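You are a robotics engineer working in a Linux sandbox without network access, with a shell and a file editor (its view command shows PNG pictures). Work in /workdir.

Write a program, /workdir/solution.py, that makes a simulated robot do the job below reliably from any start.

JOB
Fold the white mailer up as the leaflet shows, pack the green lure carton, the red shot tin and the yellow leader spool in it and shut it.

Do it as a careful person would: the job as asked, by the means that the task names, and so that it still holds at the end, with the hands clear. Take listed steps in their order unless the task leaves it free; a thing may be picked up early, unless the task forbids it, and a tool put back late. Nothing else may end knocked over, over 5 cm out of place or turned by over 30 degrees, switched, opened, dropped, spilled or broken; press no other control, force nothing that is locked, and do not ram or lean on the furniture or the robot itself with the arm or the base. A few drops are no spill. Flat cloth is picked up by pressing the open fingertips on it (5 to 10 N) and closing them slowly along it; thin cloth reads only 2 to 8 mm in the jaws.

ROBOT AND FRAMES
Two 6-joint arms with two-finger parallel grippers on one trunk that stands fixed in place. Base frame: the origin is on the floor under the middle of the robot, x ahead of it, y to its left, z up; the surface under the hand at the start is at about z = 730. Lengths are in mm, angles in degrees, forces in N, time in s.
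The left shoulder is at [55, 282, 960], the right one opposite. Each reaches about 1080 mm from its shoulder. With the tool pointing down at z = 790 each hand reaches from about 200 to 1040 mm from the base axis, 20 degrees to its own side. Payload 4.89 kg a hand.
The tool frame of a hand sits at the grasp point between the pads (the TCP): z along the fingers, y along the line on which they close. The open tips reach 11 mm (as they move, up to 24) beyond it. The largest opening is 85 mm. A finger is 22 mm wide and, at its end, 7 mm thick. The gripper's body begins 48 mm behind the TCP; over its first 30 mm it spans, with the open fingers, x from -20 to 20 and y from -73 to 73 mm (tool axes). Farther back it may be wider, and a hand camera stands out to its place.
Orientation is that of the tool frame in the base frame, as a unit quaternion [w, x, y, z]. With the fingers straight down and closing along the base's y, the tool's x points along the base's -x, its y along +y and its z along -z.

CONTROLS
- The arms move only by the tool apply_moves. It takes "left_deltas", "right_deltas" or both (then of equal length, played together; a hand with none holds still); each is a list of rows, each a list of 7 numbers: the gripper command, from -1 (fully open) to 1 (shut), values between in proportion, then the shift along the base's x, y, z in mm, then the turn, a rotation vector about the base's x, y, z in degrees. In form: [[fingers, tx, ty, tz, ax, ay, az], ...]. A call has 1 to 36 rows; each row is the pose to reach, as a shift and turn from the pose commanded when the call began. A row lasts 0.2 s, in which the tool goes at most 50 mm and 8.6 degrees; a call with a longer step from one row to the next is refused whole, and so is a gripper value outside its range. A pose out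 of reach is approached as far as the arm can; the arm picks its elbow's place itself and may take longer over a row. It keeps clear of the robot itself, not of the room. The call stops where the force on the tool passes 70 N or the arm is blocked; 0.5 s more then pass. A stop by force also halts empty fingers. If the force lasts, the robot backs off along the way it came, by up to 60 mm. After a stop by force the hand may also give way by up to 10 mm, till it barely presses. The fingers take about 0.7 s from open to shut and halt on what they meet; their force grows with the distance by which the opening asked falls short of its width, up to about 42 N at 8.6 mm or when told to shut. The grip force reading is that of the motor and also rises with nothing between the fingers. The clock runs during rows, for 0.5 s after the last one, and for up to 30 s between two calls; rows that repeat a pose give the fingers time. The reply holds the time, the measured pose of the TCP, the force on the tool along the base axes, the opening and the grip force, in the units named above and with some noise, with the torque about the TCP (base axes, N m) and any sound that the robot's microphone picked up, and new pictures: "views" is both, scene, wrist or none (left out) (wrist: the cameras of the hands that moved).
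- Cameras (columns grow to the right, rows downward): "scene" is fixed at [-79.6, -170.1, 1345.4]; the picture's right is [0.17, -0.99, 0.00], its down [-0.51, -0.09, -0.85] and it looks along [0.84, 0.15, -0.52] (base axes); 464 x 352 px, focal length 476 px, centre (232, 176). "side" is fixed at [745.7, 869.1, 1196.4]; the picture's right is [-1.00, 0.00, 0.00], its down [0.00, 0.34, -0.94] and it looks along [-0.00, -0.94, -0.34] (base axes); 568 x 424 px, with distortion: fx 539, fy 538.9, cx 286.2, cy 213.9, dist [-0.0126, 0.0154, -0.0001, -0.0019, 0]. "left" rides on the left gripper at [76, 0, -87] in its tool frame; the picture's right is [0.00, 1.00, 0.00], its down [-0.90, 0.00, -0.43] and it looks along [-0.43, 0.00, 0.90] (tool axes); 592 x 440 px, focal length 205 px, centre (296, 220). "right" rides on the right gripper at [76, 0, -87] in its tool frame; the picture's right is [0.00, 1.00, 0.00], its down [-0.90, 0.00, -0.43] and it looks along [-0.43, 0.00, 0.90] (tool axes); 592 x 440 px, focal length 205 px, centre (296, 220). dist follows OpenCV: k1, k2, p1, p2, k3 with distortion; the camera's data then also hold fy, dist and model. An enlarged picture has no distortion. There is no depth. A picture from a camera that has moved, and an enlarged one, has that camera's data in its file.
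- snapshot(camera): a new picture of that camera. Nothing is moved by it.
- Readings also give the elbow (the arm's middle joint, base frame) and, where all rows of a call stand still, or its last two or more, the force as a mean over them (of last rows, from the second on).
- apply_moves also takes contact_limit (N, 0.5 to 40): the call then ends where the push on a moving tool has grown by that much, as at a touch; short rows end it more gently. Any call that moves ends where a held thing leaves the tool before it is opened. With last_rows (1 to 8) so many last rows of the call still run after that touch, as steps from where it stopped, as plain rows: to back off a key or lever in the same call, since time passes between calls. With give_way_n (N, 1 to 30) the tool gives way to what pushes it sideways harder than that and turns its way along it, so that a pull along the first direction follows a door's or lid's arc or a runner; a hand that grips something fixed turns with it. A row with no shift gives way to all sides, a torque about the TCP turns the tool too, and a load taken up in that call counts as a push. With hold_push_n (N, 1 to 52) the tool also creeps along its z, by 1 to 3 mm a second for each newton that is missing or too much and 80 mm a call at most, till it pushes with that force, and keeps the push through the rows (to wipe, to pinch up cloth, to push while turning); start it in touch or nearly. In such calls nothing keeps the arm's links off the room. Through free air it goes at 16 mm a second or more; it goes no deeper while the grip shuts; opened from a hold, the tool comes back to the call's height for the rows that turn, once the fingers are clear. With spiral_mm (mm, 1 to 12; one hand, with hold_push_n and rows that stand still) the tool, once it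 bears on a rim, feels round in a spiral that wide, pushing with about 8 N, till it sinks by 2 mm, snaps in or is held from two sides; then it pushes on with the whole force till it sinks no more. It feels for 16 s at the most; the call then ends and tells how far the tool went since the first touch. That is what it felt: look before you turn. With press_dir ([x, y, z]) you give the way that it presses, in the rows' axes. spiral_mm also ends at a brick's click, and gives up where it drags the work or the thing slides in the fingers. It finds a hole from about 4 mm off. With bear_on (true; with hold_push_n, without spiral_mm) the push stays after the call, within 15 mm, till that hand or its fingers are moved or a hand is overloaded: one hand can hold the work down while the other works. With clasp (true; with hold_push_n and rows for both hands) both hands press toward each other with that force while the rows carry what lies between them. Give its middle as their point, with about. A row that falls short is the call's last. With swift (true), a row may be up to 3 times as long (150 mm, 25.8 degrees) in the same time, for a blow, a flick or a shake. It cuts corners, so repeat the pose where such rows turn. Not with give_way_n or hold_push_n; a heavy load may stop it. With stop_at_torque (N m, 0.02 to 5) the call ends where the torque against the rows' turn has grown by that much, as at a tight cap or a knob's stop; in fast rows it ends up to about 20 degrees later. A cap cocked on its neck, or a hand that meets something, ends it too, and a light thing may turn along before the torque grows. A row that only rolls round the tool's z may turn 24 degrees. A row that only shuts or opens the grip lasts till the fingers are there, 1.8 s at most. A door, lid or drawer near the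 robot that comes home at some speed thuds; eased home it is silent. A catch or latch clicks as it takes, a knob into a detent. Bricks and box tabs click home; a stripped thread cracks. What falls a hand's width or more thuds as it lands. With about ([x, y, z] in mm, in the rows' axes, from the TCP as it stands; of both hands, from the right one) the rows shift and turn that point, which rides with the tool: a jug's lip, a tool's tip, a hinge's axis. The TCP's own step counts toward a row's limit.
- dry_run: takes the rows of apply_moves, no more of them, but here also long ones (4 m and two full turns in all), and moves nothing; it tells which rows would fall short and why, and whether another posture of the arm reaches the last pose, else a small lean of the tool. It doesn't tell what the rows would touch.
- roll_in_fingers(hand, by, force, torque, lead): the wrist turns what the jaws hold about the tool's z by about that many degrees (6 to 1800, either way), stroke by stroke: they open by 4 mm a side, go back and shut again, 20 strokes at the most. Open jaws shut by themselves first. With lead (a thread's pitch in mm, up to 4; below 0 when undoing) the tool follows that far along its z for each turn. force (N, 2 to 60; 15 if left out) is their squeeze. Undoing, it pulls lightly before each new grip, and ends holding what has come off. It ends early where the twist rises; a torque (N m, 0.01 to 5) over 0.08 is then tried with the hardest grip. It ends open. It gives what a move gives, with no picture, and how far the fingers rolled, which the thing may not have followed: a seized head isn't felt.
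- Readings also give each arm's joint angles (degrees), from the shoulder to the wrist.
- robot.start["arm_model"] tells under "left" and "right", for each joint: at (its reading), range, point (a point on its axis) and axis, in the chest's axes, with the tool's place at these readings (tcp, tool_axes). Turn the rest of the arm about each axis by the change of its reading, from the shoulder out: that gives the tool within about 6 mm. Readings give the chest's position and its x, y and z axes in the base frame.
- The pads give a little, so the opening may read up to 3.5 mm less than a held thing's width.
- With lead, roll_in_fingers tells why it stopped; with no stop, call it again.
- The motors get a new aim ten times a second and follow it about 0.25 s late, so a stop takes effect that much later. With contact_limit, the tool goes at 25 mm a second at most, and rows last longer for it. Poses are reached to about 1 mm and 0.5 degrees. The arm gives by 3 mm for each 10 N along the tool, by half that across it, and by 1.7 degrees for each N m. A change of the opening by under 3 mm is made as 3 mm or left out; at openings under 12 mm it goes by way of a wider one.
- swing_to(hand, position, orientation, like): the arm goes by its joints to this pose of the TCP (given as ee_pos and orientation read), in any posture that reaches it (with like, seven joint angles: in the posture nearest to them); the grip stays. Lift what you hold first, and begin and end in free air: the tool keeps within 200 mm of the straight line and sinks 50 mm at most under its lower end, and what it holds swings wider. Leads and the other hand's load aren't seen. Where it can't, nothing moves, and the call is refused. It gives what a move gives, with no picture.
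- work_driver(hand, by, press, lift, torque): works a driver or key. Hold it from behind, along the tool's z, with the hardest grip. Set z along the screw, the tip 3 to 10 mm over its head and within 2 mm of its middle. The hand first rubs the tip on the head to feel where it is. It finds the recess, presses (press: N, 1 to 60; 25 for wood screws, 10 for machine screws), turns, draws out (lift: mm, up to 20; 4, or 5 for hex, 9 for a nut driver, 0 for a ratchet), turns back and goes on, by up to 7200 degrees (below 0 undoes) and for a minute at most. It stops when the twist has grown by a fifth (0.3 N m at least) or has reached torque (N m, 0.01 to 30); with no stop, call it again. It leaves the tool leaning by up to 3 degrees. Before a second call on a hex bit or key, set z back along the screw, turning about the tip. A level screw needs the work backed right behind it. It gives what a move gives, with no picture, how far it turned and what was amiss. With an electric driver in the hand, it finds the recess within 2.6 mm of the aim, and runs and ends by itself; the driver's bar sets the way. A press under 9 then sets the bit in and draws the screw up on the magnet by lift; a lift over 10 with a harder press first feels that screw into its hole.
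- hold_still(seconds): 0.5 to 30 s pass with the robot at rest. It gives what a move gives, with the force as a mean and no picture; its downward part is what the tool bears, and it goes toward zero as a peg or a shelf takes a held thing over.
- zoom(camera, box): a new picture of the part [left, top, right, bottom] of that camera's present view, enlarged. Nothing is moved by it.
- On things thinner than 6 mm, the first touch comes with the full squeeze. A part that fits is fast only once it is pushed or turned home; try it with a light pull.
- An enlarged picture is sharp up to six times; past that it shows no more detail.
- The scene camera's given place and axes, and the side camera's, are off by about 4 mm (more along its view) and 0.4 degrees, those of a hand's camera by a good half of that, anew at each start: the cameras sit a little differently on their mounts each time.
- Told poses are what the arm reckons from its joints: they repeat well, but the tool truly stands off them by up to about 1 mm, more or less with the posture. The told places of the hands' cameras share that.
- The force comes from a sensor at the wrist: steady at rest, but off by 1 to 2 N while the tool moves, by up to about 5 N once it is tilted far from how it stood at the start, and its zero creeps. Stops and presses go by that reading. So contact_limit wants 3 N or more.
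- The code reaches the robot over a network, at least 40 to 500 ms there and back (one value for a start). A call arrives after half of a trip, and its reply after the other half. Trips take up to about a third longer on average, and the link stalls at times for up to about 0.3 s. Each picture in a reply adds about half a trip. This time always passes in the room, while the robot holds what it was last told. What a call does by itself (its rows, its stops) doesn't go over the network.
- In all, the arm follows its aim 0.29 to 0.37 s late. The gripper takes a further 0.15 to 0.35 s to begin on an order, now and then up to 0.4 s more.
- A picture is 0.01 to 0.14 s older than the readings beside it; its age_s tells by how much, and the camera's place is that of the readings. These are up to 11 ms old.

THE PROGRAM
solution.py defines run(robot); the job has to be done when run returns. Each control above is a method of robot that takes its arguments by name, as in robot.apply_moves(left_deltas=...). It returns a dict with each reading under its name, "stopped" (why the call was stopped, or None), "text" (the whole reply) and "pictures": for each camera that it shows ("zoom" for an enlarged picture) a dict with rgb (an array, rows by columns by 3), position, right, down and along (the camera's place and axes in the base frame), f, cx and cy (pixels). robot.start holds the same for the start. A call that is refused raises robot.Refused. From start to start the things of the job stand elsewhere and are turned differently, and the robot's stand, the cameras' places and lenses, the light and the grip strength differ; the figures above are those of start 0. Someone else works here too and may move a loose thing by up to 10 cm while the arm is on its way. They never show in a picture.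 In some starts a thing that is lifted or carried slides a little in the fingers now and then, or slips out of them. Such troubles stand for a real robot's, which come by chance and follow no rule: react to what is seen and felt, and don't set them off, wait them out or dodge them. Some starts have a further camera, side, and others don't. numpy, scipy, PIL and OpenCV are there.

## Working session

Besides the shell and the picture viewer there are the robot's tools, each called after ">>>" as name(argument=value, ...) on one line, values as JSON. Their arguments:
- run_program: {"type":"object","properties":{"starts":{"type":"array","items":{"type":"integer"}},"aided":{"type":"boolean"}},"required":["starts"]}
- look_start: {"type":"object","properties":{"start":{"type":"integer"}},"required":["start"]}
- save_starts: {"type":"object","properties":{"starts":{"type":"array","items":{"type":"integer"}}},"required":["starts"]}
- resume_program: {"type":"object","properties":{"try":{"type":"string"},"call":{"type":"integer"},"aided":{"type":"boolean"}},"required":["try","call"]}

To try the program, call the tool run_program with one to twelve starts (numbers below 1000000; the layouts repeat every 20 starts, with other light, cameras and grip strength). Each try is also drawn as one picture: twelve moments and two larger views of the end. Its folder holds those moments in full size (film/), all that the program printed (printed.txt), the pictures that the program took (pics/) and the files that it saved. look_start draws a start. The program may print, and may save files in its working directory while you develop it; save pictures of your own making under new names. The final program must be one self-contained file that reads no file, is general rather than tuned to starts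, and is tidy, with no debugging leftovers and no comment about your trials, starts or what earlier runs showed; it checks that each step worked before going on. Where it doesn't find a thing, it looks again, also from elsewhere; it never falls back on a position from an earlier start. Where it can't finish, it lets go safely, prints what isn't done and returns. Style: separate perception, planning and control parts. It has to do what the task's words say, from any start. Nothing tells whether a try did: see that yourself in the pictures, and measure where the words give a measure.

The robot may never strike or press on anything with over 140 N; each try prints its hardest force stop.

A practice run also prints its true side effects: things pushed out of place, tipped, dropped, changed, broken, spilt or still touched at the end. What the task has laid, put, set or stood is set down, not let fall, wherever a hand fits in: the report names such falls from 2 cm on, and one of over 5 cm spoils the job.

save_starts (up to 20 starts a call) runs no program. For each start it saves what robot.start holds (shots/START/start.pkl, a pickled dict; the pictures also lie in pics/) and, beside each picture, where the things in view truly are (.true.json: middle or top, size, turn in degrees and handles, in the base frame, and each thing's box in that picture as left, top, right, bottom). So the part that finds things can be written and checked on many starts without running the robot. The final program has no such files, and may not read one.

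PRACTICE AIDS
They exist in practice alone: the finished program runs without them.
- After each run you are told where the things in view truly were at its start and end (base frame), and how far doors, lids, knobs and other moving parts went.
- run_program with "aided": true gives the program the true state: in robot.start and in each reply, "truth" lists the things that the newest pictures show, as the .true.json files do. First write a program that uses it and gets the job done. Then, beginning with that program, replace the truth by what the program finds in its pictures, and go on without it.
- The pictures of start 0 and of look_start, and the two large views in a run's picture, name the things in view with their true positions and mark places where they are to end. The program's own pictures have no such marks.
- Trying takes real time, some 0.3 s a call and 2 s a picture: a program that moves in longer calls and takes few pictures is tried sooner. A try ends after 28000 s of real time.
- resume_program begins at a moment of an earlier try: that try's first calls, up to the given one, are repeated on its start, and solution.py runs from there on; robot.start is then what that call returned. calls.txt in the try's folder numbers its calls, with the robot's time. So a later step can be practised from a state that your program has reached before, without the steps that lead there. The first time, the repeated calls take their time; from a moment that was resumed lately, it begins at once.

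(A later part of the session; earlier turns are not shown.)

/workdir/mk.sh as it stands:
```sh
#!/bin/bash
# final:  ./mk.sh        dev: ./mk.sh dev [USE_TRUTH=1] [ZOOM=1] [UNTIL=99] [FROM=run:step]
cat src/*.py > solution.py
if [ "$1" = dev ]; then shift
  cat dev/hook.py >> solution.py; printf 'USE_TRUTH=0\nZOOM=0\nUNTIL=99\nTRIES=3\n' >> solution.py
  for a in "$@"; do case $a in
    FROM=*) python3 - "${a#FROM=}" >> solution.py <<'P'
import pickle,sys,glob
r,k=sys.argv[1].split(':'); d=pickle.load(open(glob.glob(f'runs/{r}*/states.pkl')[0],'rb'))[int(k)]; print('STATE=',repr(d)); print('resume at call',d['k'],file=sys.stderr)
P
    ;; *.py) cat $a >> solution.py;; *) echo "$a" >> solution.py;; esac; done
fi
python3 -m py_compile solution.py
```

```bash
cd /workdir; cp -r src tmp/src_059; grep -n -A12 'packing the red' runs/059_start158/moves.txt | cut -c1-220 | head -40; grep -h slide runs/059_start*/moves.txt | tr '\n' ' '
```

```text
111:--- 11 packing the red shot tin
112-149 t293.6 l*[-150.3  -50.5  169.7] e[-0.3 -0.5 -0.3] F[ 0.1 -0.5  1. ] w85.0 | r*[178.9  40.1 170.7] e[-1.1  0.1  0.7] F[ 0.2 -0.2  0.4] w85.0
113-   look151 reckon[0.3 0.1 0.3] | vision[-0.9  0.6 -0.2] li-36(nan) a0.80 || RBE90 RT92 RO90 RI88 LBE90 LT92 LO90 LI88 LFE90
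114-154 t298.4 l*[-347.7 -374.3  109.4] e[-0.5 -0.7 -0.6] F[1.6 0.1 1. ] w85.0 | r [179.7  40.8 170.7] e[-1.2  0.   0.7] F[ 0.9 -0.5 -0.1] w85.0
115-156 t304.9 l*[-343.5 -386.1   36.7] e[-0.1 -0.3  0.2] F[ 0.4 -0.6  0.6] w70.3 | r [180.2  41.2 170.7] e[-0.7  0.4  0.7] F[ 0.6 -0.4  0. ] w85.0
116-158 t307.9 l*[-343.8 -383.     1.2] e[ 0.2 -0.5 -0.3] F[-0.3 -0.6  0.9] w70.3 | r [180.2  41.2 170.6] e[-0.7  0.4  0.6] F[ 0.4 -0.5  0.2] w85.0
117-159 t310.2 l*[-343.8 -383.     1.3] e[ 0.2 -0.5 -0.2] F[ 0.4 -0.3  0.9] w44.1 | r [180.2  41.2 170.6] e[-0.7  0.4  0.6] F[ 0.4 -0.8  0.2] w85.0
118-   !160 stopped in row 7 (left hand): the held thing left the tool; the commanded pose is now the measured one
119-160 t312.3 l*[-231.1 -255.7   33. ] e[0. 0. 0.] F[ 0.2 -0.4  0. ] w35.7 | r [180.2  41.2 170.6] e[-0.7  0.4  0.6] F[ 0.  -0.4  0.1] w85.0
120-166 t325.1 l*[-150.6  -50.   169.8] e[-0.6 -0.  -0.2] F[ 0.7 -0.8  0.7] w85.0 | r*[179.6  40.6 170.6] e[-0.4  0.6  0.6] F[-0.1 -0.7  0.1] w85.0
121-   look168 reckon[-0.9  0.6 -0.2] | vision[-0.8  0.8 -0.2] li-36(nan) a0.80 || RBE90 RT92 RO90 RI88 LBE90 LT92 LO90 LI88 LFE90
122-171 t329.9 l*[-343.7 -376.9  109.7] e[-0.7 -0.5 -0.3] F[0.9 0.4 0.9] w85.0 | r [179.3  40.6 170.5] e[-0.5  0.5  0.5] F[ 0.1 -0.3  0.2] w85.0
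123-173 t332.1 l*[-281.2 -309.8  109.5] e[-0.5 -0.4 -0.5] F[ 0.8 -0.5  0.7] w85.0 | r [179.4  40.7 170.6] e[-0.4  0.6  0.6] F[ 0.  -0.1  0.2] w85.0
   slide [ 82.  36. -23.]    slide [-42.  49.   8.]    slide [ 41. -54. -15.]    slide [-24.  29.  -4.]    slide [ 36. -84.   0.]    slide [-78. 102.   7.]    slide [ 48. -53.  -0.]    slide [-84. -60.  -8.]    slide [ 89.  42. -20.]    slide [-41.  40.   5.]    slide [-11.  55.  54.]    slide [-37. -76. -74.]    slide [ 23. -84.   0.]    slide [-67. 113.   4.]    slide [ 35. -72.   0.]    slide [-66. -72.  -0.] 
```

View /workdir/runs/059_start158/film.png

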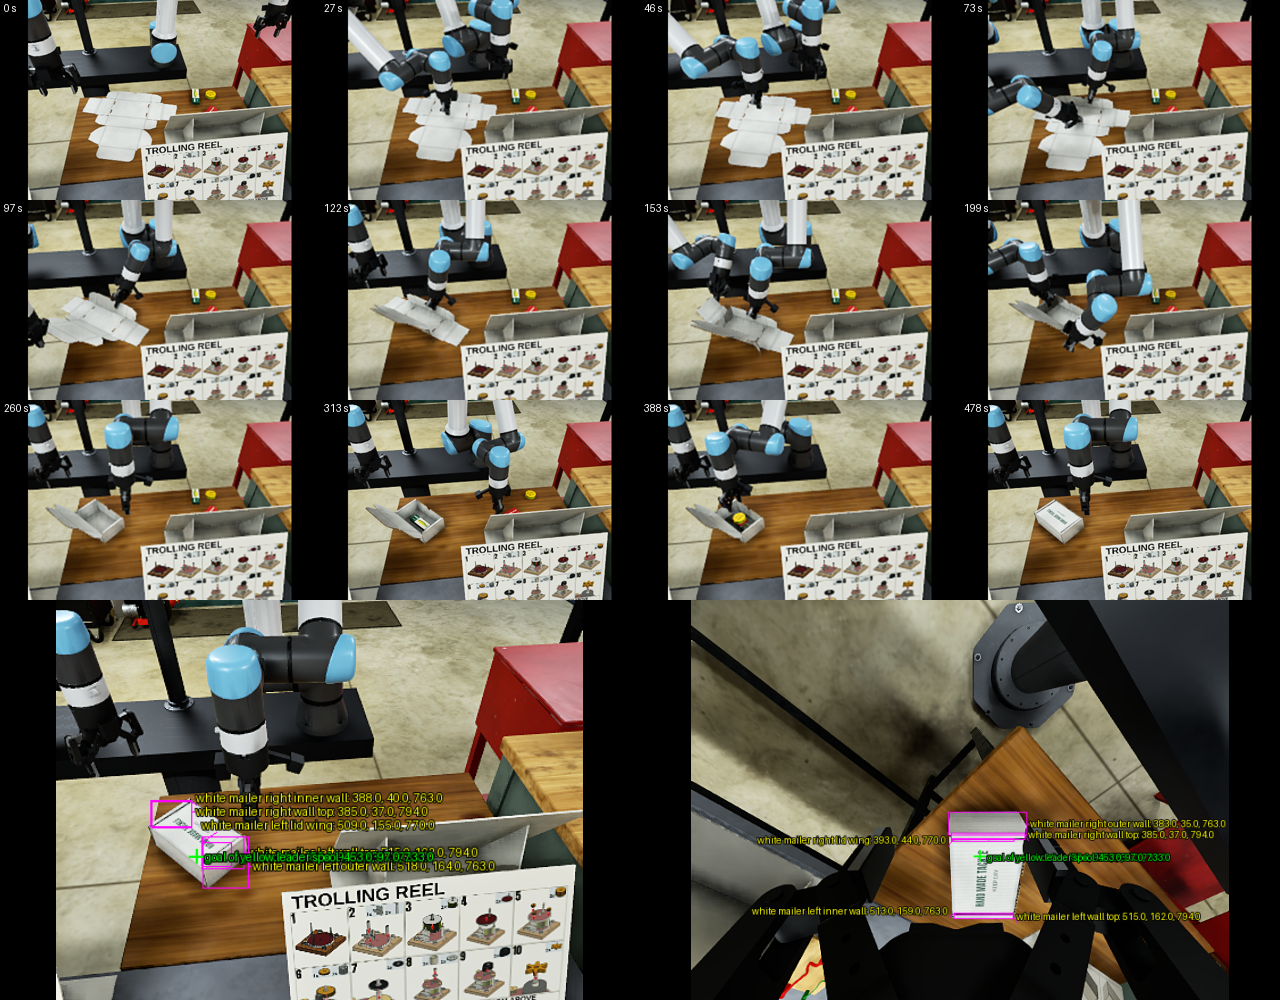

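```bash
cd /workdir; ./mk.sh; wc solution.py; awk 'length>120{print FILENAME": "FNR}' solution.py; python3 -m pyflakes solution.py 2>&1 | head; grep -n -i -E 'truth|open\(|pickle|debug|start [0-9]|trial' solution.py; python3 - <<'E'
import ast,re
s=open('/workdir/solution.py').read(); t=ast.parse(s)
names=set()
for n in ast.walk(t):
    if isinstance(n,(ast.FunctionDef,ast.ClassDef)): names.add(n.name)
    if isinstance(n,ast.Name) and isinstance(n.ctx,ast.Store): names.add(n.id)
    if isinstance(n,ast.Attribute) and isinstance(n.ctx,ast.Store): names.add(n.attr)
print([n for n in names if len(re.findall(r'\b'+n+r'\b',s))<2])
E
```

```text
 1751 10810 88648 solution.py
python3.13: No module named pyflakes
[]
```

>>> run_program(starts=[1000,1001,1002,1003,1005,1006,1007,1008], aided=false)

```text
start 1000: the program ran to its end; ended at 459 s after 200 calls; force stops 0; side effects: none; picture: runs/060_start1000/film.png
truly, at the start (base frame, mm): white mailer middle [574.0, -135.0, 731.0], turned -149.0 degrees; green lure carton middle [860.0, 20.0, 738.0], turned -148.0 degrees; white mailer inside top [576.0, -138.0, 733.0], turned -149.0 degrees; red shot tin middle [820.0, 127.0, 738.0], turned 2.0 degrees; yellow leader spool middle [946.0, 145.0, 738.0], turned 161.0 degrees; white mailer right lid wing middle [573.0, -339.0, 731.0], turned to 0.0 degrees (shut 90.0, open 0.0); white mailer lid middle [663.0, -285.0, 731.0], turned to -0.0 degrees (shut 90.0, open 0.0); white mailer right back ear middle [519.0, -268.0, 731.0], turned to 0.0 degrees (shut 90.0, open 0.0); white mailer tuck flap middle [706.0, -356.0, 731.0], turned to -0.0 degrees (shut 90.0, open 0.0); white mailer back wall middle [619.0, -211.0, 731.0], turned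 to -0.0 degrees (shut 90.0, open 0.0); white mailer right outer wall middle [466.0, -199.0, 731.0], turned to -0.0 degrees (shut 90.0, open 0.0); white mailer right wall top middle [436.0, -217.0, 731.0], turned to 0.0 degrees (shut 90.0, open 0.0); white mailer left lid wing middle [754.0, -231.0, 731.0], turned to 0.0 degrees (shut 90.0, open 0.0); white mailer right inner wall middle [407.0, -235.0, 731.0], turned to 0.0 degrees (shut 90.0, open 0.0); white mailer left back ear middle [717.0, -150.0, 731.0], turned to 0.0 degrees (shut 90.0, open 0.0); white mailer right front ear middle [430.0, -120.0, 731.0], turned to -0.0 degrees (shut 90.0, open 0.0)
truly, at the end (base frame, mm): white mailer middle [544.0, -150.0, 731.0], turned -145.0 degrees; green lure carton middle [543.0, -149.0, 741.0], turned 35.0 degrees; white mailer inside top [546.0, -153.0, 733.0], turned -145.0 degrees; red shot tin middle [544.0, -151.0, 758.0], turned 36.0 degrees; yellow leader spool middle [544.0, -150.0, 774.0], turned 16.0 degrees; white mailer left wall top middle [618.0, -98.0, 794.0], turned to 93.4 degrees (shut 90.0, open 0.0); white mailer right wall top middle [470.0, -202.0, 794.0], turned to 91.6 degrees (shut 90.0, open 0.0); white mailer left front ear middle [599.0, -72.0, 762.0], turned to 89.5 degrees (shut 90.0, open 0.0); white mailer left lid wing middle [610.0, -104.0, 770.0], turned to 94.3 degrees (shut 90.0, open 0.0); white mailer left outer wall middle [620.0, -96.0, 763.0], turned to 89.6 degrees (shut 90.0, open 0.0); white mailer left inner wall middle [615.0, -100.0, 763.0], turned to 85.9 degrees (shut 90.0, open 0.0); white mailer right back ear middle [488.0, -227.0, 761.0], turned to 89.5 degrees (shut 90.0, open 0.0); white mailer right outer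 wall middle [467.0, -204.0, 763.0], turned to 89.6 degrees (shut 90.0, open 0.0); white mailer right lid wing middle [478.0, -197.0, 770.0], turned to 94.0 degrees (shut 90.0, open 0.0); white mailer right inner wall middle [473.0, -200.0, 763.0], turned to 87.7 degrees (shut 90.0, open 0.0); white mailer left back ear middle [635.0, -123.0, 761.0], turned to 89.5 degrees (shut 90.0, open 0.0)
truly, parts that move: white mailer right lid wing turns from 90 (shut) to 0 (open) degrees: 0 at the start, 0 to 94.2 on the way, 94 at the end; white mailer lid turns from 90 (shut) to 0 (open) degrees: -0 at the start, -76 to 90.1 on the way, 90.1 at the end; white mailer right back ear turns from 90 (shut) to 0 (open) degrees: 0 at the start, -71.8 to 92.3 on the way, 89.5 at the end; white mailer tuck flap turns from 90 (shut) to 0 (open) degrees: -0 at the start, -0 to 114.3 on the way, 89.6 at the end; white mailer back wall turns from 90 (shut) to 0 (open) degrees: -0 at the start, -0.1 to 161.2 on the way, 91.2 at the end; white mailer right outer wall turns from 90 (shut) to 0 (open) degrees: -0 at the start, -0 to 90.4 on the way, 89.6 at the end; white mailer right wall top turns from 90 (shut) to 0 (open) degrees: 0 at the start, 0 to 98.5 on the way, 91.6 at the end; white mailer left lid wing turns from 90 (shut) to 0 (open) degrees: 0 at the start, 0 to 94.6 on the way, 94.3 at the end
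The mailer is folded, packed and shut.

start 1001: the program ran to its end; ended at 425 s after 217 calls; force stops 0; side effects: none; picture: runs/060_start1001/film.png
truly, at the start (base frame, mm): white mailer middle [587.0, -100.0, 731.0], turned -142.0 degrees; green lure carton middle [795.0, 124.0, 738.0], turned -48.0 degrees; white mailer inside top [590.0, -103.0, 733.0], turned -142.0 degrees; red shot tin middle [840.0, 220.0, 738.0], turned -64.0 degrees; yellow leader spool middle [948.0, 307.0, 738.0], turned 15.0 degrees; white mailer lid middle [695.0, -237.0, 731.0], turned to -0.0 degrees (shut 90.0, open 0.0); white mailer right lid wing middle [612.0, -303.0, 731.0], turned to 0.0 degrees (shut 90.0, open 0.0); white mailer back wall middle [642.0, -169.0, 731.0], turned to -0.0 degrees (shut 90.0, open 0.0); white mailer tuck flap middle [746.0, -303.0, 731.0], turned to -0.0 degrees (shut 90.0, open 0.0); white mailer right back ear middle [550.0, -239.0, 731.0], turned to 0.0 degrees (shut 90.0, open 0.0); white mailer left lid wing middle [778.0, -173.0, 731.0], turned to 0.0 degrees (shut 90.0, open 0.0); white mailer left back ear middle [731.0, -97.0, 731.0], turned to 0.0 degrees (shut 90.0, open 0.0); white mailer right outer wall middle [489.0, -177.0, 731.0], turned to -0.0 degrees (shut 90.0, open 0.0); white mailer right wall top middle [461.0, -198.0, 731.0], turned to 0.0 degrees (shut 90.0, open 0.0); white mailer right inner wall middle [434.0, -219.0, 731.0], turned to 0.0 degrees (shut 90.0, open 0.0); white mailer left outer wall middle [686.0, -23.0, 731.0], turned to -0.0 degrees (shut 90.0, open 0.0)
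truly, at the end (base frame, mm): white mailer middle [556.0, -71.0, 731.0], turned -142.0 degrees; green lure carton middle [554.0, -71.0, 741.0], turned -143.0 degrees; white mailer inside top [559.0, -74.0, 733.0], turned -142.0 degrees; red shot tin middle [555.0, -71.0, 758.0], turned -143.0 degrees; yellow leader spool middle [556.0, -70.0, 774.0], turned -128.0 degrees; white mailer left wall top middle [628.0, -16.0, 794.0], turned to 92.0 degrees (shut 90.0, open 0.0); white mailer right wall top middle [485.0, -126.0, 794.0], turned to 92.6 degrees (shut 90.0, open 0.0); white mailer left front ear middle [608.0, 9.0, 762.0], turned to 89.5 degrees (shut 90.0, open 0.0); white mailer left lid wing middle [620.0, -22.0, 770.0], turned to 94.0 degrees (shut 90.0, open 0.0); white mailer left outer wall middle [630.0, -14.0, 763.0], turned to 89.6 degrees (shut 90.0, open 0.0); white mailer left inner wall middle [625.0, -18.0, 763.0], turned to 87.3 degrees (shut 90.0, open 0.0); white mailer right back ear middle [504.0, -150.0, 761.0], turned to 89.5 degrees (shut 90.0, open 0.0); white mailer right outer wall middle [482.0, -128.0, 763.0], turned to 89.6 degrees (shut 90.0, open 0.0); white mailer right lid wing middle [493.0, -120.0, 770.0], turned to 94.0 degrees (shut 90.0, open 0.0); white mailer right inner wall middle [488.0, -123.0, 763.0], turned to 86.7 degrees (shut 90.0, open 0.0); white mailer left back ear middle [647.0, -40.0, 761.0], turned to 89.5 degrees (shut 90.0, open 0.0)
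truly, parts that move: white mailer lid turns from 90 (shut) to 0 (open) degrees: -0 at the start, -77 to 90.3 on the way, 90.3 at the end; white mailer right lid wing turns from 90 (shut) to 0 (open) degrees: 0 at the start, 0 to 94.3 on the way, 94 at the end; white mailer back wall turns from 90 (shut) to 0 (open) degrees: -0 at the start, -0.1 to 162.2 on the way, 91.2 at the end; white mailer tuck flap turns from 90 (shut) to 0 (open) degrees: -0 at the start, -0 to 113.9 on the way, 89.3 at the end; white mailer right back ear turns from 90 (shut) to 0 (open) degrees: 0 at the start, -75.5 to 92.1 on the way, 89.5 at the end; white mailer left lid wing turns from 90 (shut) to 0 (open) degrees: 0 at the start, 0 to 94.2 on the way, 94 at the end; white mailer left back ear turns from 90 (shut) to 0 (open) degrees: 0 at the start, -75.5 to 91.7 on the way, 89.5 at the end; white mailer right outer wall turns from 90 (shut) to 0 (open) degrees: -0 at the start, -0 to 90.5 on the way, 89.6 at the end
Trouble while packing the green lure carton: it slipped from the fingers.
The mailer is folded, packed and shut.

start 1002: the program ran to its end; ended at 396 s after 207 calls; force stops 0; side effects: none; picture: runs/060_start1002/film.png
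truly, at the start (base frame, mm): white mailer middle [551.0, -189.0, 731.0], turned -144.0 degrees; green lure carton middle [924.0, 117.0, 738.0], turned 107.0 degrees; white mailer inside top [553.0, -193.0, 733.0], turned -144.0 degrees; red shot tin middle [795.0, 83.0, 738.0], turned 6.0 degrees; yellow leader spool middle [804.0, -35.0, 738.0], turned 124.0 degrees; white mailer lid middle [654.0, -330.0, 731.0], turned to -0.0 degrees (shut 90.0, open 0.0); white mailer back wall middle [603.0, -261.0, 731.0], turned to -0.0 degrees (shut 90.0, open 0.0); white mailer right lid wing middle [569.0, -393.0, 731.0], turned to 0.0 degrees (shut 90.0, open 0.0); white mailer right back ear middle [509.0, -327.0, 731.0], turned to 0.0 degrees (shut 90.0, open 0.0); white mailer tuck flap middle [703.0, -397.0, 731.0], turned to -0.0 degrees (shut 90.0, open 0.0); white mailer left lid wing middle [739.0, -268.0, 731.0], turned to 0.0 degrees (shut 90.0, open 0.0); white mailer left back ear middle [695.0, -192.0, 731.0], turned to 0.0 degrees (shut 90.0, open 0.0); white mailer right outer wall middle [450.0, -263.0, 731.0], turned to -0.0 degrees (shut 90.0, open 0.0); white mailer left outer wall middle [652.0, -116.0, 731.0], turned to -0.0 degrees (shut 90.0, open 0.0); white mailer right wall top middle [422.0, -284.0, 731.0], turned to 0.0 degrees (shut 90.0, open 0.0); white mailer left wall top middle [680.0, -95.0, 731.0], turned to 0.0 degrees (shut 90.0, open 0.0)
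truly, at the end (base frame, mm): white mailer middle [535.0, -133.0, 731.0], turned -135.0 degrees; green lure carton middle [535.0, -132.0, 741.0], turned 44.0 degrees; white mailer inside top [538.0, -136.0, 733.0], turned -135.0 degrees; red shot tin middle [533.0, -132.0, 758.0], turned 43.0 degrees; yellow leader spool middle [534.0, -133.0, 774.0], turned 169.0 degrees; white mailer left wall top middle [598.0, -69.0, 794.0], turned to 93.4 degrees (shut 90.0, open 0.0); white mailer right wall top middle [471.0, -197.0, 794.0], turned to 91.5 degrees (shut 90.0, open 0.0); white mailer left front ear middle [576.0, -47.0, 762.0], turned to 89.5 degrees (shut 90.0, open 0.0); white mailer left lid wing middle [592.0, -77.0, 770.0], turned to 94.1 degrees (shut 90.0, open 0.0); white mailer left outer wall middle [601.0, -67.0, 763.0], turned to 89.6 degrees (shut 90.0, open 0.0); white mailer left inner wall middle [596.0, -72.0, 763.0], turned to 85.9 degrees (shut 90.0, open 0.0); white mailer right back ear middle [493.0, -219.0, 761.0], turned to 89.5 degrees (shut 90.0, open 0.0); white mailer right outer wall middle [469.0, -200.0, 763.0], turned to 89.6 degrees (shut 90.0, open 0.0); white mailer right lid wing middle [479.0, -191.0, 770.0], turned to 93.8 degrees (shut 90.0, open 0.0); white mailer left back ear middle [620.0, -91.0, 761.0], turned to 89.5 degrees (shut 90.0, open 0.0); white mailer right inner wall middle [474.0, -195.0, 763.0], turned to 87.9 degrees (shut 90.0, open 0.0)
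truly, parts that move: white mailer lid turns from 90 (shut) to 0 (open) degrees: -0 at the start, -76.2 to 90.3 on the way, 90.3 at the end; white mailer back wall turns from 90 (shut) to 0 (open) degrees: -0 at the start, -0.1 to 161.3 on the way, 91.2 at the end; white mailer right lid wing turns from 90 (shut) to 0 (open) degrees: 0 at the start, 0 to 94 on the way, 93.8 at the end; white mailer right back ear turns from 90 (shut) to 0 (open) degrees: 0 at the start, -72.1 to 90.7 on the way, 89.5 at the end; white mailer tuck flap turns from 90 (shut) to 0 (open) degrees: -0 at the start, -0 to 115.6 on the way, 89.4 at the end; white mailer left lid wing turns from 90 (shut) to 0 (open) degrees: 0 at the start, 0 to 94.4 on the way, 94.1 at the end; white mailer left back ear turns from 90 (shut) to 0 (open) degrees: 0 at the start, -72.1 to 91.9 on the way, 89.5 at the end; white mailer right outer wall turns from 90 (shut) to 0 (open) degrees: -0 at the start, -0 to 90.4 on the way, 89.6 at the end
The mailer is folded, packed and shut.

start 1003: the program ran to its end; ended at 438 s after 199 calls; force stops 0; side effects: none; picture: runs/060_start1003/film.png
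truly, at the start (base frame, mm): white mailer middle [522.0, -180.0, 731.0], turned -142.0 degrees; green lure carton middle [786.0, -27.0, 738.0], turned -70.0 degrees; white mailer inside top [525.0, -183.0, 733.0], turned -142.0 degrees; red shot tin middle [881.0, 87.0, 738.0], turned -104.0 degrees; yellow leader spool middle [731.0, 90.0, 738.0], turned -112.0 degrees; white mailer right back ear middle [486.0, -319.0, 731.0], turned to 0.0 degrees (shut 90.0, open 0.0); white mailer right lid wing middle [548.0, -382.0, 731.0], turned to 0.0 degrees (shut 90.0, open 0.0); white mailer back wall middle [577.0, -249.0, 731.0], turned to -0.0 degrees (shut 90.0, open 0.0); white mailer lid middle [631.0, -316.0, 731.0], turned to -0.0 degrees (shut 90.0, open 0.0); white mailer right outer wall middle [424.0, -258.0, 731.0], turned to -0.0 degrees (shut 90.0, open 0.0); white mailer right wall top middle [397.0, -279.0, 731.0], turned to 0.0 degrees (shut 90.0, open 0.0); white mailer right inner wall middle [370.0, -301.0, 731.0], turned to 0.0 degrees (shut 90.0, open 0.0); white mailer tuck flap middle [682.0, -381.0, 731.0], turned to -0.0 degrees (shut 90.0, open 0.0); white mailer left lid wing middle [713.0, -251.0, 731.0], turned to 0.0 degrees (shut 90.0, open 0.0); white mailer right front ear middle [378.0, -184.0, 731.0], turned to -0.0 degrees (shut 90.0, open 0.0); white mailer left back ear middle [666.0, -176.0, 731.0], turned to 0.0 degrees (shut 90.0, open 0.0)
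truly, at the end (base frame, mm): white mailer middle [535.0, -148.0, 731.0], turned -143.0 degrees; green lure carton middle [535.0, -147.0, 741.0], turned -143.0 degrees; white mailer inside top [537.0, -151.0, 733.0], turned -143.0 degrees; red shot tin middle [534.0, -147.0, 758.0], turned -145.0 degrees; yellow leader spool middle [536.0, -147.0, 774.0], turned -75.0 degrees; white mailer left wall top middle [607.0, -94.0, 794.0], turned to 93.3 degrees (shut 90.0, open 0.0); white mailer right wall top middle [463.0, -202.0, 794.0], turned to 91.2 degrees (shut 90.0, open 0.0); white mailer left front ear middle [588.0, -68.0, 762.0], turned to 89.5 degrees (shut 90.0, open 0.0); white mailer left lid wing middle [600.0, -100.0, 769.0], turned to 94.2 degrees (shut 90.0, open 0.0); white mailer left outer wall middle [610.0, -92.0, 763.0], turned to 89.6 degrees (shut 90.0, open 0.0); white mailer left inner wall middle [604.0, -96.0, 763.0], turned to 86.0 degrees (shut 90.0, open 0.0); white mailer right back ear middle [481.0, -227.0, 761.0], turned to 89.5 degrees (shut 90.0, open 0.0); white mailer right outer wall middle [460.0, -204.0, 763.0], turned to 89.6 degrees (shut 90.0, open 0.0); white mailer left back ear middle [626.0, -118.0, 761.0], turned to 89.5 degrees (shut 90.0, open 0.0); white mailer right lid wing middle [471.0, -197.0, 769.0], turned to 94.0 degrees (shut 90.0, open 0.0); white mailer right inner wall middle [466.0, -200.0, 763.0], turned to 88.2 degrees (shut 90.0, open 0.0)
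truly, parts that move: white mailer right back ear turns from 90 (shut) to 0 (open) degrees: 0 at the start, -72.9 to 91.4 on the way, 89.5 at the end; white mailer right lid wing turns from 90 (shut) to 0 (open) degrees: 0 at the start, 0 to 94.3 on the way, 94 at the end; white mailer back wall turns from 90 (shut) to 0 (open) degrees: -0 at the start, -0.1 to 161.7 on the way, 91.2 at the end; white mailer lid turns from 90 (shut) to 0 (open) degrees: -0 at the start, -76.6 to 91 on the way, 91 at the end; white mailer right outer wall turns from 90 (shut) to 0 (open) degrees: -0 at the start, -0 to 90.4 on the way, 89.6 at the end; white mailer right wall top turns from 90 (shut) to 0 (open) degrees: 0 at the start, -0.1 to 97.7 on the way, 91.2 at the end; white mailer right inner wall turns from 90 (shut) to 0 (open) degrees: 0 at the start, -0.1 to 107.8 on the way, 88.2 at the end; white mailer tuck flap turns from 90 (shut) to 0 (open) degrees: -0 at the start, -0.3 to 114.9 on the way, 88.6 at the end
The mailer is folded, packed and shut.

start 1005: the program ran to its end; ended at 455 s after 217 calls; force stops 0; side effects: none; picture: runs/060_start1005/film.png
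truly, at the start (base frame, mm): white mailer middle [672.0, -99.0, 731.0], turned -139.0 degrees; green lure carton middle [911.0, 47.0, 738.0], turned -42.0 degrees; white mailer inside top [674.0, -102.0, 733.0], turned -139.0 degrees; red shot tin middle [997.0, 63.0, 738.0], turned -123.0 degrees; yellow leader spool middle [983.0, 170.0, 738.0], turned 99.0 degrees; white mailer right inner wall middle [524.0, -226.0, 731.0], turned to 0.0 degrees (shut 90.0, open 0.0); white mailer right wall top middle [550.0, -203.0, 731.0], turned to 0.0 degrees (shut 90.0, open 0.0); white mailer right outer wall middle [577.0, -180.0, 731.0], turned to -0.0 degrees (shut 90.0, open 0.0); white mailer left front ear middle [702.0, 42.0, 731.0], turned to -0.0 degrees (shut 90.0, open 0.0); white mailer right front ear middle [528.0, -108.0, 731.0], turned to -0.0 degrees (shut 90.0, open 0.0); white mailer right back ear middle [641.0, -240.0, 731.0], turned to 0.0 degrees (shut 90.0, open 0.0); white mailer right lid wing middle [706.0, -300.0, 731.0], turned to 0.0 degrees (shut 90.0, open 0.0); white mailer front wall middle [615.0, -32.0, 731.0], turned to -0.0 degrees (shut 90.0, open 0.0); white mailer left inner wall middle [819.0, 28.0, 731.0], turned to 0.0 degrees (shut 90.0, open 0.0); white mailer left wall top middle [793.0, 5.0, 731.0], turned to 0.0 degrees (shut 90.0, open 0.0); white mailer left outer wall middle [767.0, -18.0, 731.0], turned to -0.0 degrees (shut 90.0, open 0.0)
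truly, at the end (base frame, mm): white mailer middle [580.0, -167.0, 731.0], turned -133.0 degrees; green lure carton middle [579.0, -167.0, 741.0], turned -133.0 degrees; white mailer inside top [583.0, -169.0, 733.0], turned -133.0 degrees; red shot tin middle [579.0, -166.0, 758.0], turned -131.0 degrees; yellow leader spool middle [578.0, -166.0, 774.0], turned -34.0 degrees; white mailer left wall top middle [642.0, -101.0, 794.0], turned to 91.6 degrees (shut 90.0, open 0.0); white mailer right wall top middle [518.0, -232.0, 794.0], turned to 90.9 degrees (shut 90.0, open 0.0); white mailer left front ear middle [618.0, -79.0, 762.0], turned to 89.5 degrees (shut 90.0, open 0.0); white mailer left lid wing middle [635.0, -109.0, 769.0], turned to 94.2 degrees (shut 90.0, open 0.0); white mailer left outer wall middle [644.0, -98.0, 763.0], turned to 89.6 degrees (shut 90.0, open 0.0); white mailer left inner wall middle [639.0, -104.0, 763.0], turned to 87.8 degrees (shut 90.0, open 0.0); white mailer right back ear middle [540.0, -253.0, 761.0], turned to 89.5 degrees (shut 90.0, open 0.0); white mailer right outer wall middle [516.0, -235.0, 763.0], turned to 89.6 degrees (shut 90.0, open 0.0); white mailer right lid wing middle [525.0, -225.0, 769.0], turned to 94.1 degrees (shut 90.0, open 0.0); white mailer right inner wall middle [520.0, -229.0, 763.0], turned to 88.5 degrees (shut 90.0, open 0.0); white mailer left back ear middle [664.0, -122.0, 761.0], turned to 89.5 degrees (shut 90.0, open 0.0)
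truly, parts that move: white mailer right inner wall turns from 90 (shut) to 0 (open) degrees: 0 at the start, -0.1 to 108.8 on the way, 88.5 at the end; white mailer right wall top turns from 90 (shut) to 0 (open) degrees: 0 at the start, -0.1 to 94 on the way, 90.9 at the end; white mailer right outer wall turns from 90 (shut) to 0 (open) degrees: -0 at the start, -0 to 90.4 on the way, 89.6 at the end; white mailer left front ear turns from 90 (shut) to 0 (open) degrees: -0 at the start, -0 to 90 on the way, 89.5 at the end; white mailer right front ear turns from 90 (shut) to 0 (open) degrees: -0 at the start, -0 to 91.3 on the way, 89.5 at the end; white mailer right back ear turns from 90 (shut) to 0 (open) degrees: 0 at the start, -59 to 92.8 on the way, 89.5 at the end; white mailer right lid wing turns from 90 (shut) to 0 (open) degrees: 0 at the start, 0 to 94.3 on the way, 94.1 at the end; white mailer front wall turns from 90 (shut) to 0 (open) degrees: -0 at the start, -0 to 91.2 on the way, 89.2 at the end
Trouble while raising the front wall: the fingers did not catch the front wall.
The mailer is folded, packed and shut.

start 1006: the program ran to its end; ended at 468 s after 198 calls; force stops 0; side effects: none; picture: runs/060_start1006/film.png
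truly, at the start (base frame, mm): white mailer middle [536.0, -49.0, 731.0], turned -147.0 degrees; green lure carton middle [803.0, 215.0, 738.0], turned -46.0 degrees; white mailer inside top [538.0, -52.0, 733.0], turned -147.0 degrees; red shot tin middle [685.0, 237.0, 738.0], turned -153.0 degrees; yellow leader spool middle [613.0, 178.0, 738.0], turned 153.0 degrees; white mailer tuck flap middle [676.0, -265.0, 731.0], turned to -0.0 degrees (shut 90.0, open 0.0); white mailer lid middle [631.0, -195.0, 731.0], turned to -0.0 degrees (shut 90.0, open 0.0); white mailer left lid wing middle [720.0, -138.0, 731.0], turned to 0.0 degrees (shut 90.0, open 0.0); white mailer right lid wing middle [543.0, -253.0, 731.0], turned to 0.0 degrees (shut 90.0, open 0.0); white mailer back wall middle [584.0, -123.0, 731.0], turned to -0.0 degrees (shut 90.0, open 0.0); white mailer left back ear middle [680.0, -59.0, 731.0], turned to 0.0 degrees (shut 90.0, open 0.0); white mailer right back ear middle [487.0, -184.0, 731.0], turned to 0.0 degrees (shut 90.0, open 0.0); white mailer left front ear middle [585.0, 86.0, 731.0], turned to -0.0 degrees (shut 90.0, open 0.0); leaflet middle [1005.0, -164.0, 863.0], turned 45.0 degrees; white mailer left outer wall middle [641.0, 19.0, 731.0], turned to -0.0 degrees (shut 90.0, open 0.0); reel foot middle [946.0, -426.0, 766.0], turned 45.0 degrees
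truly, at the end (base frame, mm): white mailer middle [465.0, -41.0, 731.0], turned -148.0 degrees; green lure carton middle [465.0, -40.0, 741.0], turned -147.0 degrees; white mailer inside top [467.0, -44.0, 733.0], turned -148.0 degrees; red shot tin middle [468.0, -38.0, 758.0], turned -148.0 degrees; yellow leader spool middle [466.0, -42.0, 774.0], turned -175.0 degrees; white mailer left wall top middle [541.0, 8.0, 794.0], turned to 93.4 degrees (shut 90.0, open 0.0); white mailer right wall top middle [389.0, -89.0, 794.0], turned to 91.5 degrees (shut 90.0, open 0.0); white mailer left front ear middle [524.0, 35.0, 762.0], turned to 89.5 degrees (shut 90.0, open 0.0); white mailer left lid wing middle [533.0, 2.0, 770.0], turned to 94.2 degrees (shut 90.0, open 0.0); white mailer left outer wall middle [544.0, 10.0, 763.0], turned to 89.6 degrees (shut 90.0, open 0.0); white mailer left inner wall middle [538.0, 6.0, 763.0], turned to 85.9 degrees (shut 90.0, open 0.0); white mailer right back ear middle [406.0, -115.0, 761.0], turned to 89.5 degrees (shut 90.0, open 0.0); white mailer right outer wall middle [386.0, -91.0, 763.0], turned to 89.6 degrees (shut 90.0, open 0.0); white mailer right lid wing middle [398.0, -84.0, 770.0], turned to 94.1 degrees (shut 90.0, open 0.0); white mailer right inner wall middle [392.0, -87.0, 763.0], turned to 87.8 degrees (shut 90.0, open 0.0); white mailer left back ear middle [558.0, -18.0, 761.0], turned to 89.5 degrees (shut 90.0, open 0.0)
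truly, parts that move: white mailer tuck flap turns from 90 (shut) to 0 (open) degrees: -0 at the start, -0.1 to 114 on the way, 89 at the end; white mailer lid turns from 90 (shut) to 0 (open) degrees: -0 at the start, -76.2 to 90.7 on the way, 90.7 at the end; white mailer left lid wing turns from 90 (shut) to 0 (open) degrees: 0 at the start, 0 to 94.5 on the way, 94.2 at the end; white mailer right lid wing turns from 90 (shut) to 0 (open) degrees: 0 at the start, 0 to 94.4 on the way, 94.1 at the end; white mailer back wall turns from 90 (shut) to 0 (open) degrees: -0 at the start, -0.1 to 161.4 on the way, 91.2 at the end; white mailer left back ear turns from 90 (shut) to 0 (open) degrees: 0 at the start, -72.4 to 91.3 on the way, 89.5 at the end; white mailer right back ear turns from 90 (shut) to 0 (open) degrees: 0 at the start, -72.4 to 91.9 on the way, 89.5 at the end; white mailer left front ear turns from 90 (shut) to 0 (open) degrees: -0 at the start, -0 to 90.6 on the way, 89.5 at the end
The mailer is folded, packed and shut.

start 1007: the program ran to its end; ended at 371 s after 202 calls; force stops 0; side effects: none; picture: runs/060_start1007/film.png
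truly, at the start (base frame, mm): white mailer middle [621.0, -210.0, 731.0], turned -138.0 degrees; green lure carton middle [818.0, 62.0, 738.0], turned 112.0 degrees; white mailer inside top [624.0, -213.0, 733.0], turned -138.0 degrees; red shot tin middle [916.0, 183.0, 738.0], turned 143.0 degrees; yellow leader spool middle [691.0, 45.0, 738.0], turned 57.0 degrees; white mailer right lid wing middle [660.0, -411.0, 731.0], turned to 0.0 degrees (shut 90.0, open 0.0); white mailer right back ear middle [594.0, -352.0, 731.0], turned to 0.0 degrees (shut 90.0, open 0.0); white mailer lid middle [738.0, -340.0, 731.0], turned to -0.0 degrees (shut 90.0, open 0.0); white mailer back wall middle [681.0, -276.0, 731.0], turned to -0.0 degrees (shut 90.0, open 0.0); white mailer right outer wall middle [529.0, -294.0, 731.0], turned to -0.0 degrees (shut 90.0, open 0.0); white mailer right wall top middle [503.0, -317.0, 731.0], turned to -0.0 degrees (shut 90.0, open 0.0); white mailer tuck flap middle [794.0, -401.0, 731.0], turned to 0.0 degrees (shut 90.0, open 0.0); white mailer right inner wall middle [477.0, -340.0, 731.0], turned to 0.0 degrees (shut 90.0, open 0.0); white mailer left lid wing middle [817.0, -270.0, 731.0], turned to 0.0 degrees (shut 90.0, open 0.0); white mailer right front ear middle [478.0, -223.0, 731.0], turned to -0.0 degrees (shut 90.0, open 0.0); white mailer left back ear middle [765.0, -198.0, 731.0], turned to 0.0 degrees (shut 90.0, open 0.0)
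truly, at the end (base frame, mm): white mailer middle [542.0, -159.0, 731.0], turned -145.0 degrees; green lure carton middle [540.0, -159.0, 741.0], turned 34.0 degrees; white mailer inside top [544.0, -162.0, 733.0], turned -145.0 degrees; red shot tin middle [543.0, -159.0, 758.0], turned 34.0 degrees; yellow leader spool middle [543.0, -159.0, 774.0], turned 92.0 degrees; white mailer left wall top middle [616.0, -108.0, 794.0], turned to 93.3 degrees (shut 90.0, open 0.0); white mailer right wall top middle [468.0, -210.0, 794.0], turned to 91.2 degrees (shut 90.0, open 0.0); white mailer left front ear middle [598.0, -81.0, 762.0], turned to 89.5 degrees (shut 90.0, open 0.0); white mailer left lid wing middle [609.0, -114.0, 770.0], turned to 94.2 degrees (shut 90.0, open 0.0); white mailer left outer wall middle [619.0, -106.0, 763.0], turned to 89.6 degrees (shut 90.0, open 0.0); white mailer left inner wall middle [613.0, -110.0, 763.0], turned to 86.1 degrees (shut 90.0, open 0.0); white mailer right back ear middle [486.0, -235.0, 761.0], turned to 89.5 degrees (shut 90.0, open 0.0); white mailer right outer wall middle [465.0, -212.0, 763.0], turned to 89.6 degrees (shut 90.0, open 0.0); white mailer right lid wing middle [476.0, -205.0, 769.0], turned to 94.0 degrees (shut 90.0, open 0.0); white mailer left back ear middle [634.0, -133.0, 761.0], turned to 89.5 degrees (shut 90.0, open 0.0); white mailer right inner wall middle [471.0, -208.0, 763.0], turned to 88.2 degrees (shut 90.0, open 0.0)
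truly, parts that move: white mailer right lid wing turns from 90 (shut) to 0 (open) degrees: 0 at the start, 0 to 94.3 on the way, 94 at the end; white mailer right back ear turns from 90 (shut) to 0 (open) degrees: 0 at the start, -76.9 to 91.5 on the way, 89.5 at the end; white mailer lid turns from 90 (shut) to 0 (open) degrees: -0 at the start, -77.8 to 90.7 on the way, 90.7 at the end; white mailer back wall turns from 90 (shut) to 0 (open) degrees: -0 at the start, -0.1 to 162.6 on the way, 91.2 at the end; white mailer right outer wall turns from 90 (shut) to 0 (open) degrees: -0 at the start, -0 to 90.4 on the way, 89.6 at the end; white mailer right wall top turns from 90 (shut) to 0 (open) degrees: -0 at the start, -0 to 98.6 on the way, 91.2 at the end; white mailer tuck flap turns from 90 (shut) to 0 (open) degrees: 0 at the start, 0 to 111.4 on the way, 88.9 at the end; white mailer right inner wall turns from 90 (shut) to 0 (open) degrees: 0 at the start, 0 to 106.5 on the way, 88.2 at the end
The mailer is folded, packed and shut.

start 1008: the program ran to its end; ended at 456 s after 201 calls; force stops 0; side effects: none; picture: runs/060_start1008/film.png
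truly, at the start (base frame, mm): white mailer middle [605.0, -201.0, 731.0], turned -134.0 degrees; green lure carton middle [949.0, 183.0, 738.0], turned 179.0 degrees; white mailer inside top [608.0, -203.0, 733.0], turned -134.0 degrees; red shot tin middle [863.0, 59.0, 738.0], turned -102.0 degrees; yellow leader spool middle [767.0, 84.0, 738.0], turned -142.0 degrees; white mailer back wall middle [668.0, -262.0, 731.0], turned to -0.0 degrees (shut 90.0, open 0.0); white mailer left front ear middle [624.0, -58.0, 731.0], turned to -0.0 degrees (shut 90.0, open 0.0); white mailer right outer wall middle [518.0, -290.0, 731.0], turned to -0.0 degrees (shut 90.0, open 0.0); white mailer front wall middle [543.0, -139.0, 731.0], turned to 0.0 degrees (shut 90.0, open 0.0); white mailer right back ear middle [587.0, -343.0, 731.0], turned to 0.0 degrees (shut 90.0, open 0.0); white mailer right wall top middle [493.0, -315.0, 731.0], turned to -0.0 degrees (shut 90.0, open 0.0); white mailer right front ear middle [463.0, -222.0, 731.0], turned to -0.0 degrees (shut 90.0, open 0.0); white mailer left outer wall middle [693.0, -111.0, 731.0], turned to -0.0 degrees (shut 90.0, open 0.0); white mailer left back ear middle [748.0, -179.0, 731.0], turned to 0.0 degrees (shut 90.0, open 0.0); white mailer lid middle [730.0, -323.0, 731.0], turned to -0.0 degrees (shut 90.0, open 0.0); white mailer right inner wall middle [469.0, -339.0, 731.0], turned to 0.0 degrees (shut 90.0, open 0.0)
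truly, at the end (base frame, mm): white mailer middle [545.0, -132.0, 731.0], turned -136.0 degrees; green lure carton middle [545.0, -132.0, 741.0], turned 43.0 degrees; white mailer inside top [548.0, -135.0, 733.0], turned -136.0 degrees; red shot tin middle [544.0, -134.0, 758.0], turned -136.0 degrees; yellow leader spool middle [546.0, -132.0, 774.0], turned -99.0 degrees; white mailer left wall top middle [611.0, -70.0, 794.0], turned to 93.3 degrees (shut 90.0, open 0.0); white mailer right wall top middle [480.0, -194.0, 794.0], turned to 91.1 degrees (shut 90.0, open 0.0); white mailer left front ear middle [589.0, -47.0, 762.0], turned to 89.5 degrees (shut 90.0, open 0.0); white mailer left lid wing middle [604.0, -77.0, 769.0], turned to 94.1 degrees (shut 90.0, open 0.0); white mailer left outer wall middle [613.0, -67.0, 763.0], turned to 89.6 degrees (shut 90.0, open 0.0); white mailer left inner wall middle [608.0, -72.0, 763.0], turned to 86.1 degrees (shut 90.0, open 0.0); white mailer right back ear middle [501.0, -216.0, 761.0], turned to 89.5 degrees (shut 90.0, open 0.0); white mailer right outer wall middle [478.0, -196.0, 763.0], turned to 89.6 degrees (shut 90.0, open 0.0); white mailer left back ear middle [632.0, -92.0, 761.0], turned to 89.5 degrees (shut 90.0, open 0.0); white mailer right lid wing middle [488.0, -188.0, 769.0], turned to 94.0 degrees (shut 90.0, open 0.0); white mailer right inner wall middle [483.0, -191.0, 763.0], turned to 88.3 degrees (shut 90.0, open 0.0)
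truly, parts that move: white mailer back wall turns from 90 (shut) to 0 (open) degrees: -0 at the start, -0 to 161.3 on the way, 91.2 at the end; white mailer left front ear turns from 90 (shut) to 0 (open) degrees: -0 at the start, -0 to 91.3 on the way, 89.5 at the end; white mailer right outer wall turns from 90 (shut) to 0 (open) degrees: -0 at the start, -0 to 90.4 on the way, 89.6 at the end; white mailer front wall turns from 90 (shut) to 0 (open) degrees: 0 at the start, 0 to 90.9 on the way, 89.2 at the end; white mailer right back ear turns from 90 (shut) to 0 (open) degrees: 0 at the start, -72.1 to 91.9 on the way, 89.5 at the end; white mailer right wall top turns from 90 (shut) to 0 (open) degrees: -0 at the start, -0 to 98.5 on the way, 91.1 at the end; white mailer right front ear turns from 90 (shut) to 0 (open) degrees: -0 at the start, -0 to 91.3 on the way, 89.5 at the end; white mailer left outer wall turns from 90 (shut) to 0 (open) degrees: -0 at the start, -0.2 to 90.4 on the way, 89.6 at the end
The mailer is folded, packed and shut.
```

```bash
cd /workdir; md5sum solution.py; cat src/*.py | md5sum; cp solution.py tmp/solution_060.py
cat > tmp/ends.py <<'E'
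import sys,glob,numpy as np
from PIL import Image,ImageDraw
rs=sorted(glob.glob(f'runs/{sys.argv[1]}_start*')); ims=[]
for r in rs:
    im=Image.open(r+'/film.png').convert('RGB'); w,h=im.size
    im=im.crop((0,600,w,h)).resize((800,250)); ImageDraw.Draw(im).text((2,2),r[9:],fill=(255,255,0)); ims.append(np.array(im))
ims+=[0*ims[0]]*(len(ims)%2)
Image.fromarray(np.vstack([np.hstack(ims[i:i+2]) for i in range(0,len(ims),2)])).save('tmp/o.jpg',quality=88)
E
python3 tmp/ends.py 060; ls runs/060_start1005 runs/060_start1005/film; head -40 runs/060_start1005/calls.txt | cut -c1-150
```

```text
e6902b0a50399c38958e2c2884c588d6  solution.py
e6902b0a50399c38958e2c2884c588d6  -
runs/060_start1005:
calls.txt
film
film.png
pics
printed.txt
solution.py

runs/060_start1005/film:
00_0s.png
01_27s.png
02_48s.png
03_72s.png
04_96s.png
05_124s.png
06_148s.png
07_188s.png
08_249s.png
09_311s.png
10_364s.png
11_455s.png
1 5.6 s apply_moves
2 5.8 s snapshot
3 6.0 s snapshot
4 9.8 s apply_moves
5 10.0 s snapshot
6 10.3 s snapshot
7 12.6 s apply_moves
8 12.8 s snapshot
9 14.8 s apply_moves
10 15.0 s snapshot
11 21.1 s apply_moves
12 21.3 s snapshot
13 21.6 s snapshot
14 23.3 s apply_moves
15 25.2 s apply_moves
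16 25.4 s snapshot
17 27.3 s apply_moves
18 31.6 s apply_moves
19 34.1 s apply_moves
20 39.6 s apply_moves
21 41.1 s apply_moves
22 44.4 s apply_moves
23 47.7 s apply_moves
24 50.5 s apply_moves
25 50.6 s snapshot
26 50.9 s snapshot
27 53.8 s apply_moves
28 54.0 s snapshot
29 54.3 s snapshot
30 56.0 s apply_moves
31 57.9 s apply_moves
32 58.1 s snapshot
33 60.1 s apply_moves
34 64.4 s apply_moves
35 66.9 s apply_moves
36 72.4 s apply_moves
37 73.8 s apply_moves
38 75.8 s apply_moves
39 77.7 s apply_moves
40 82.6 s apply_moves
```

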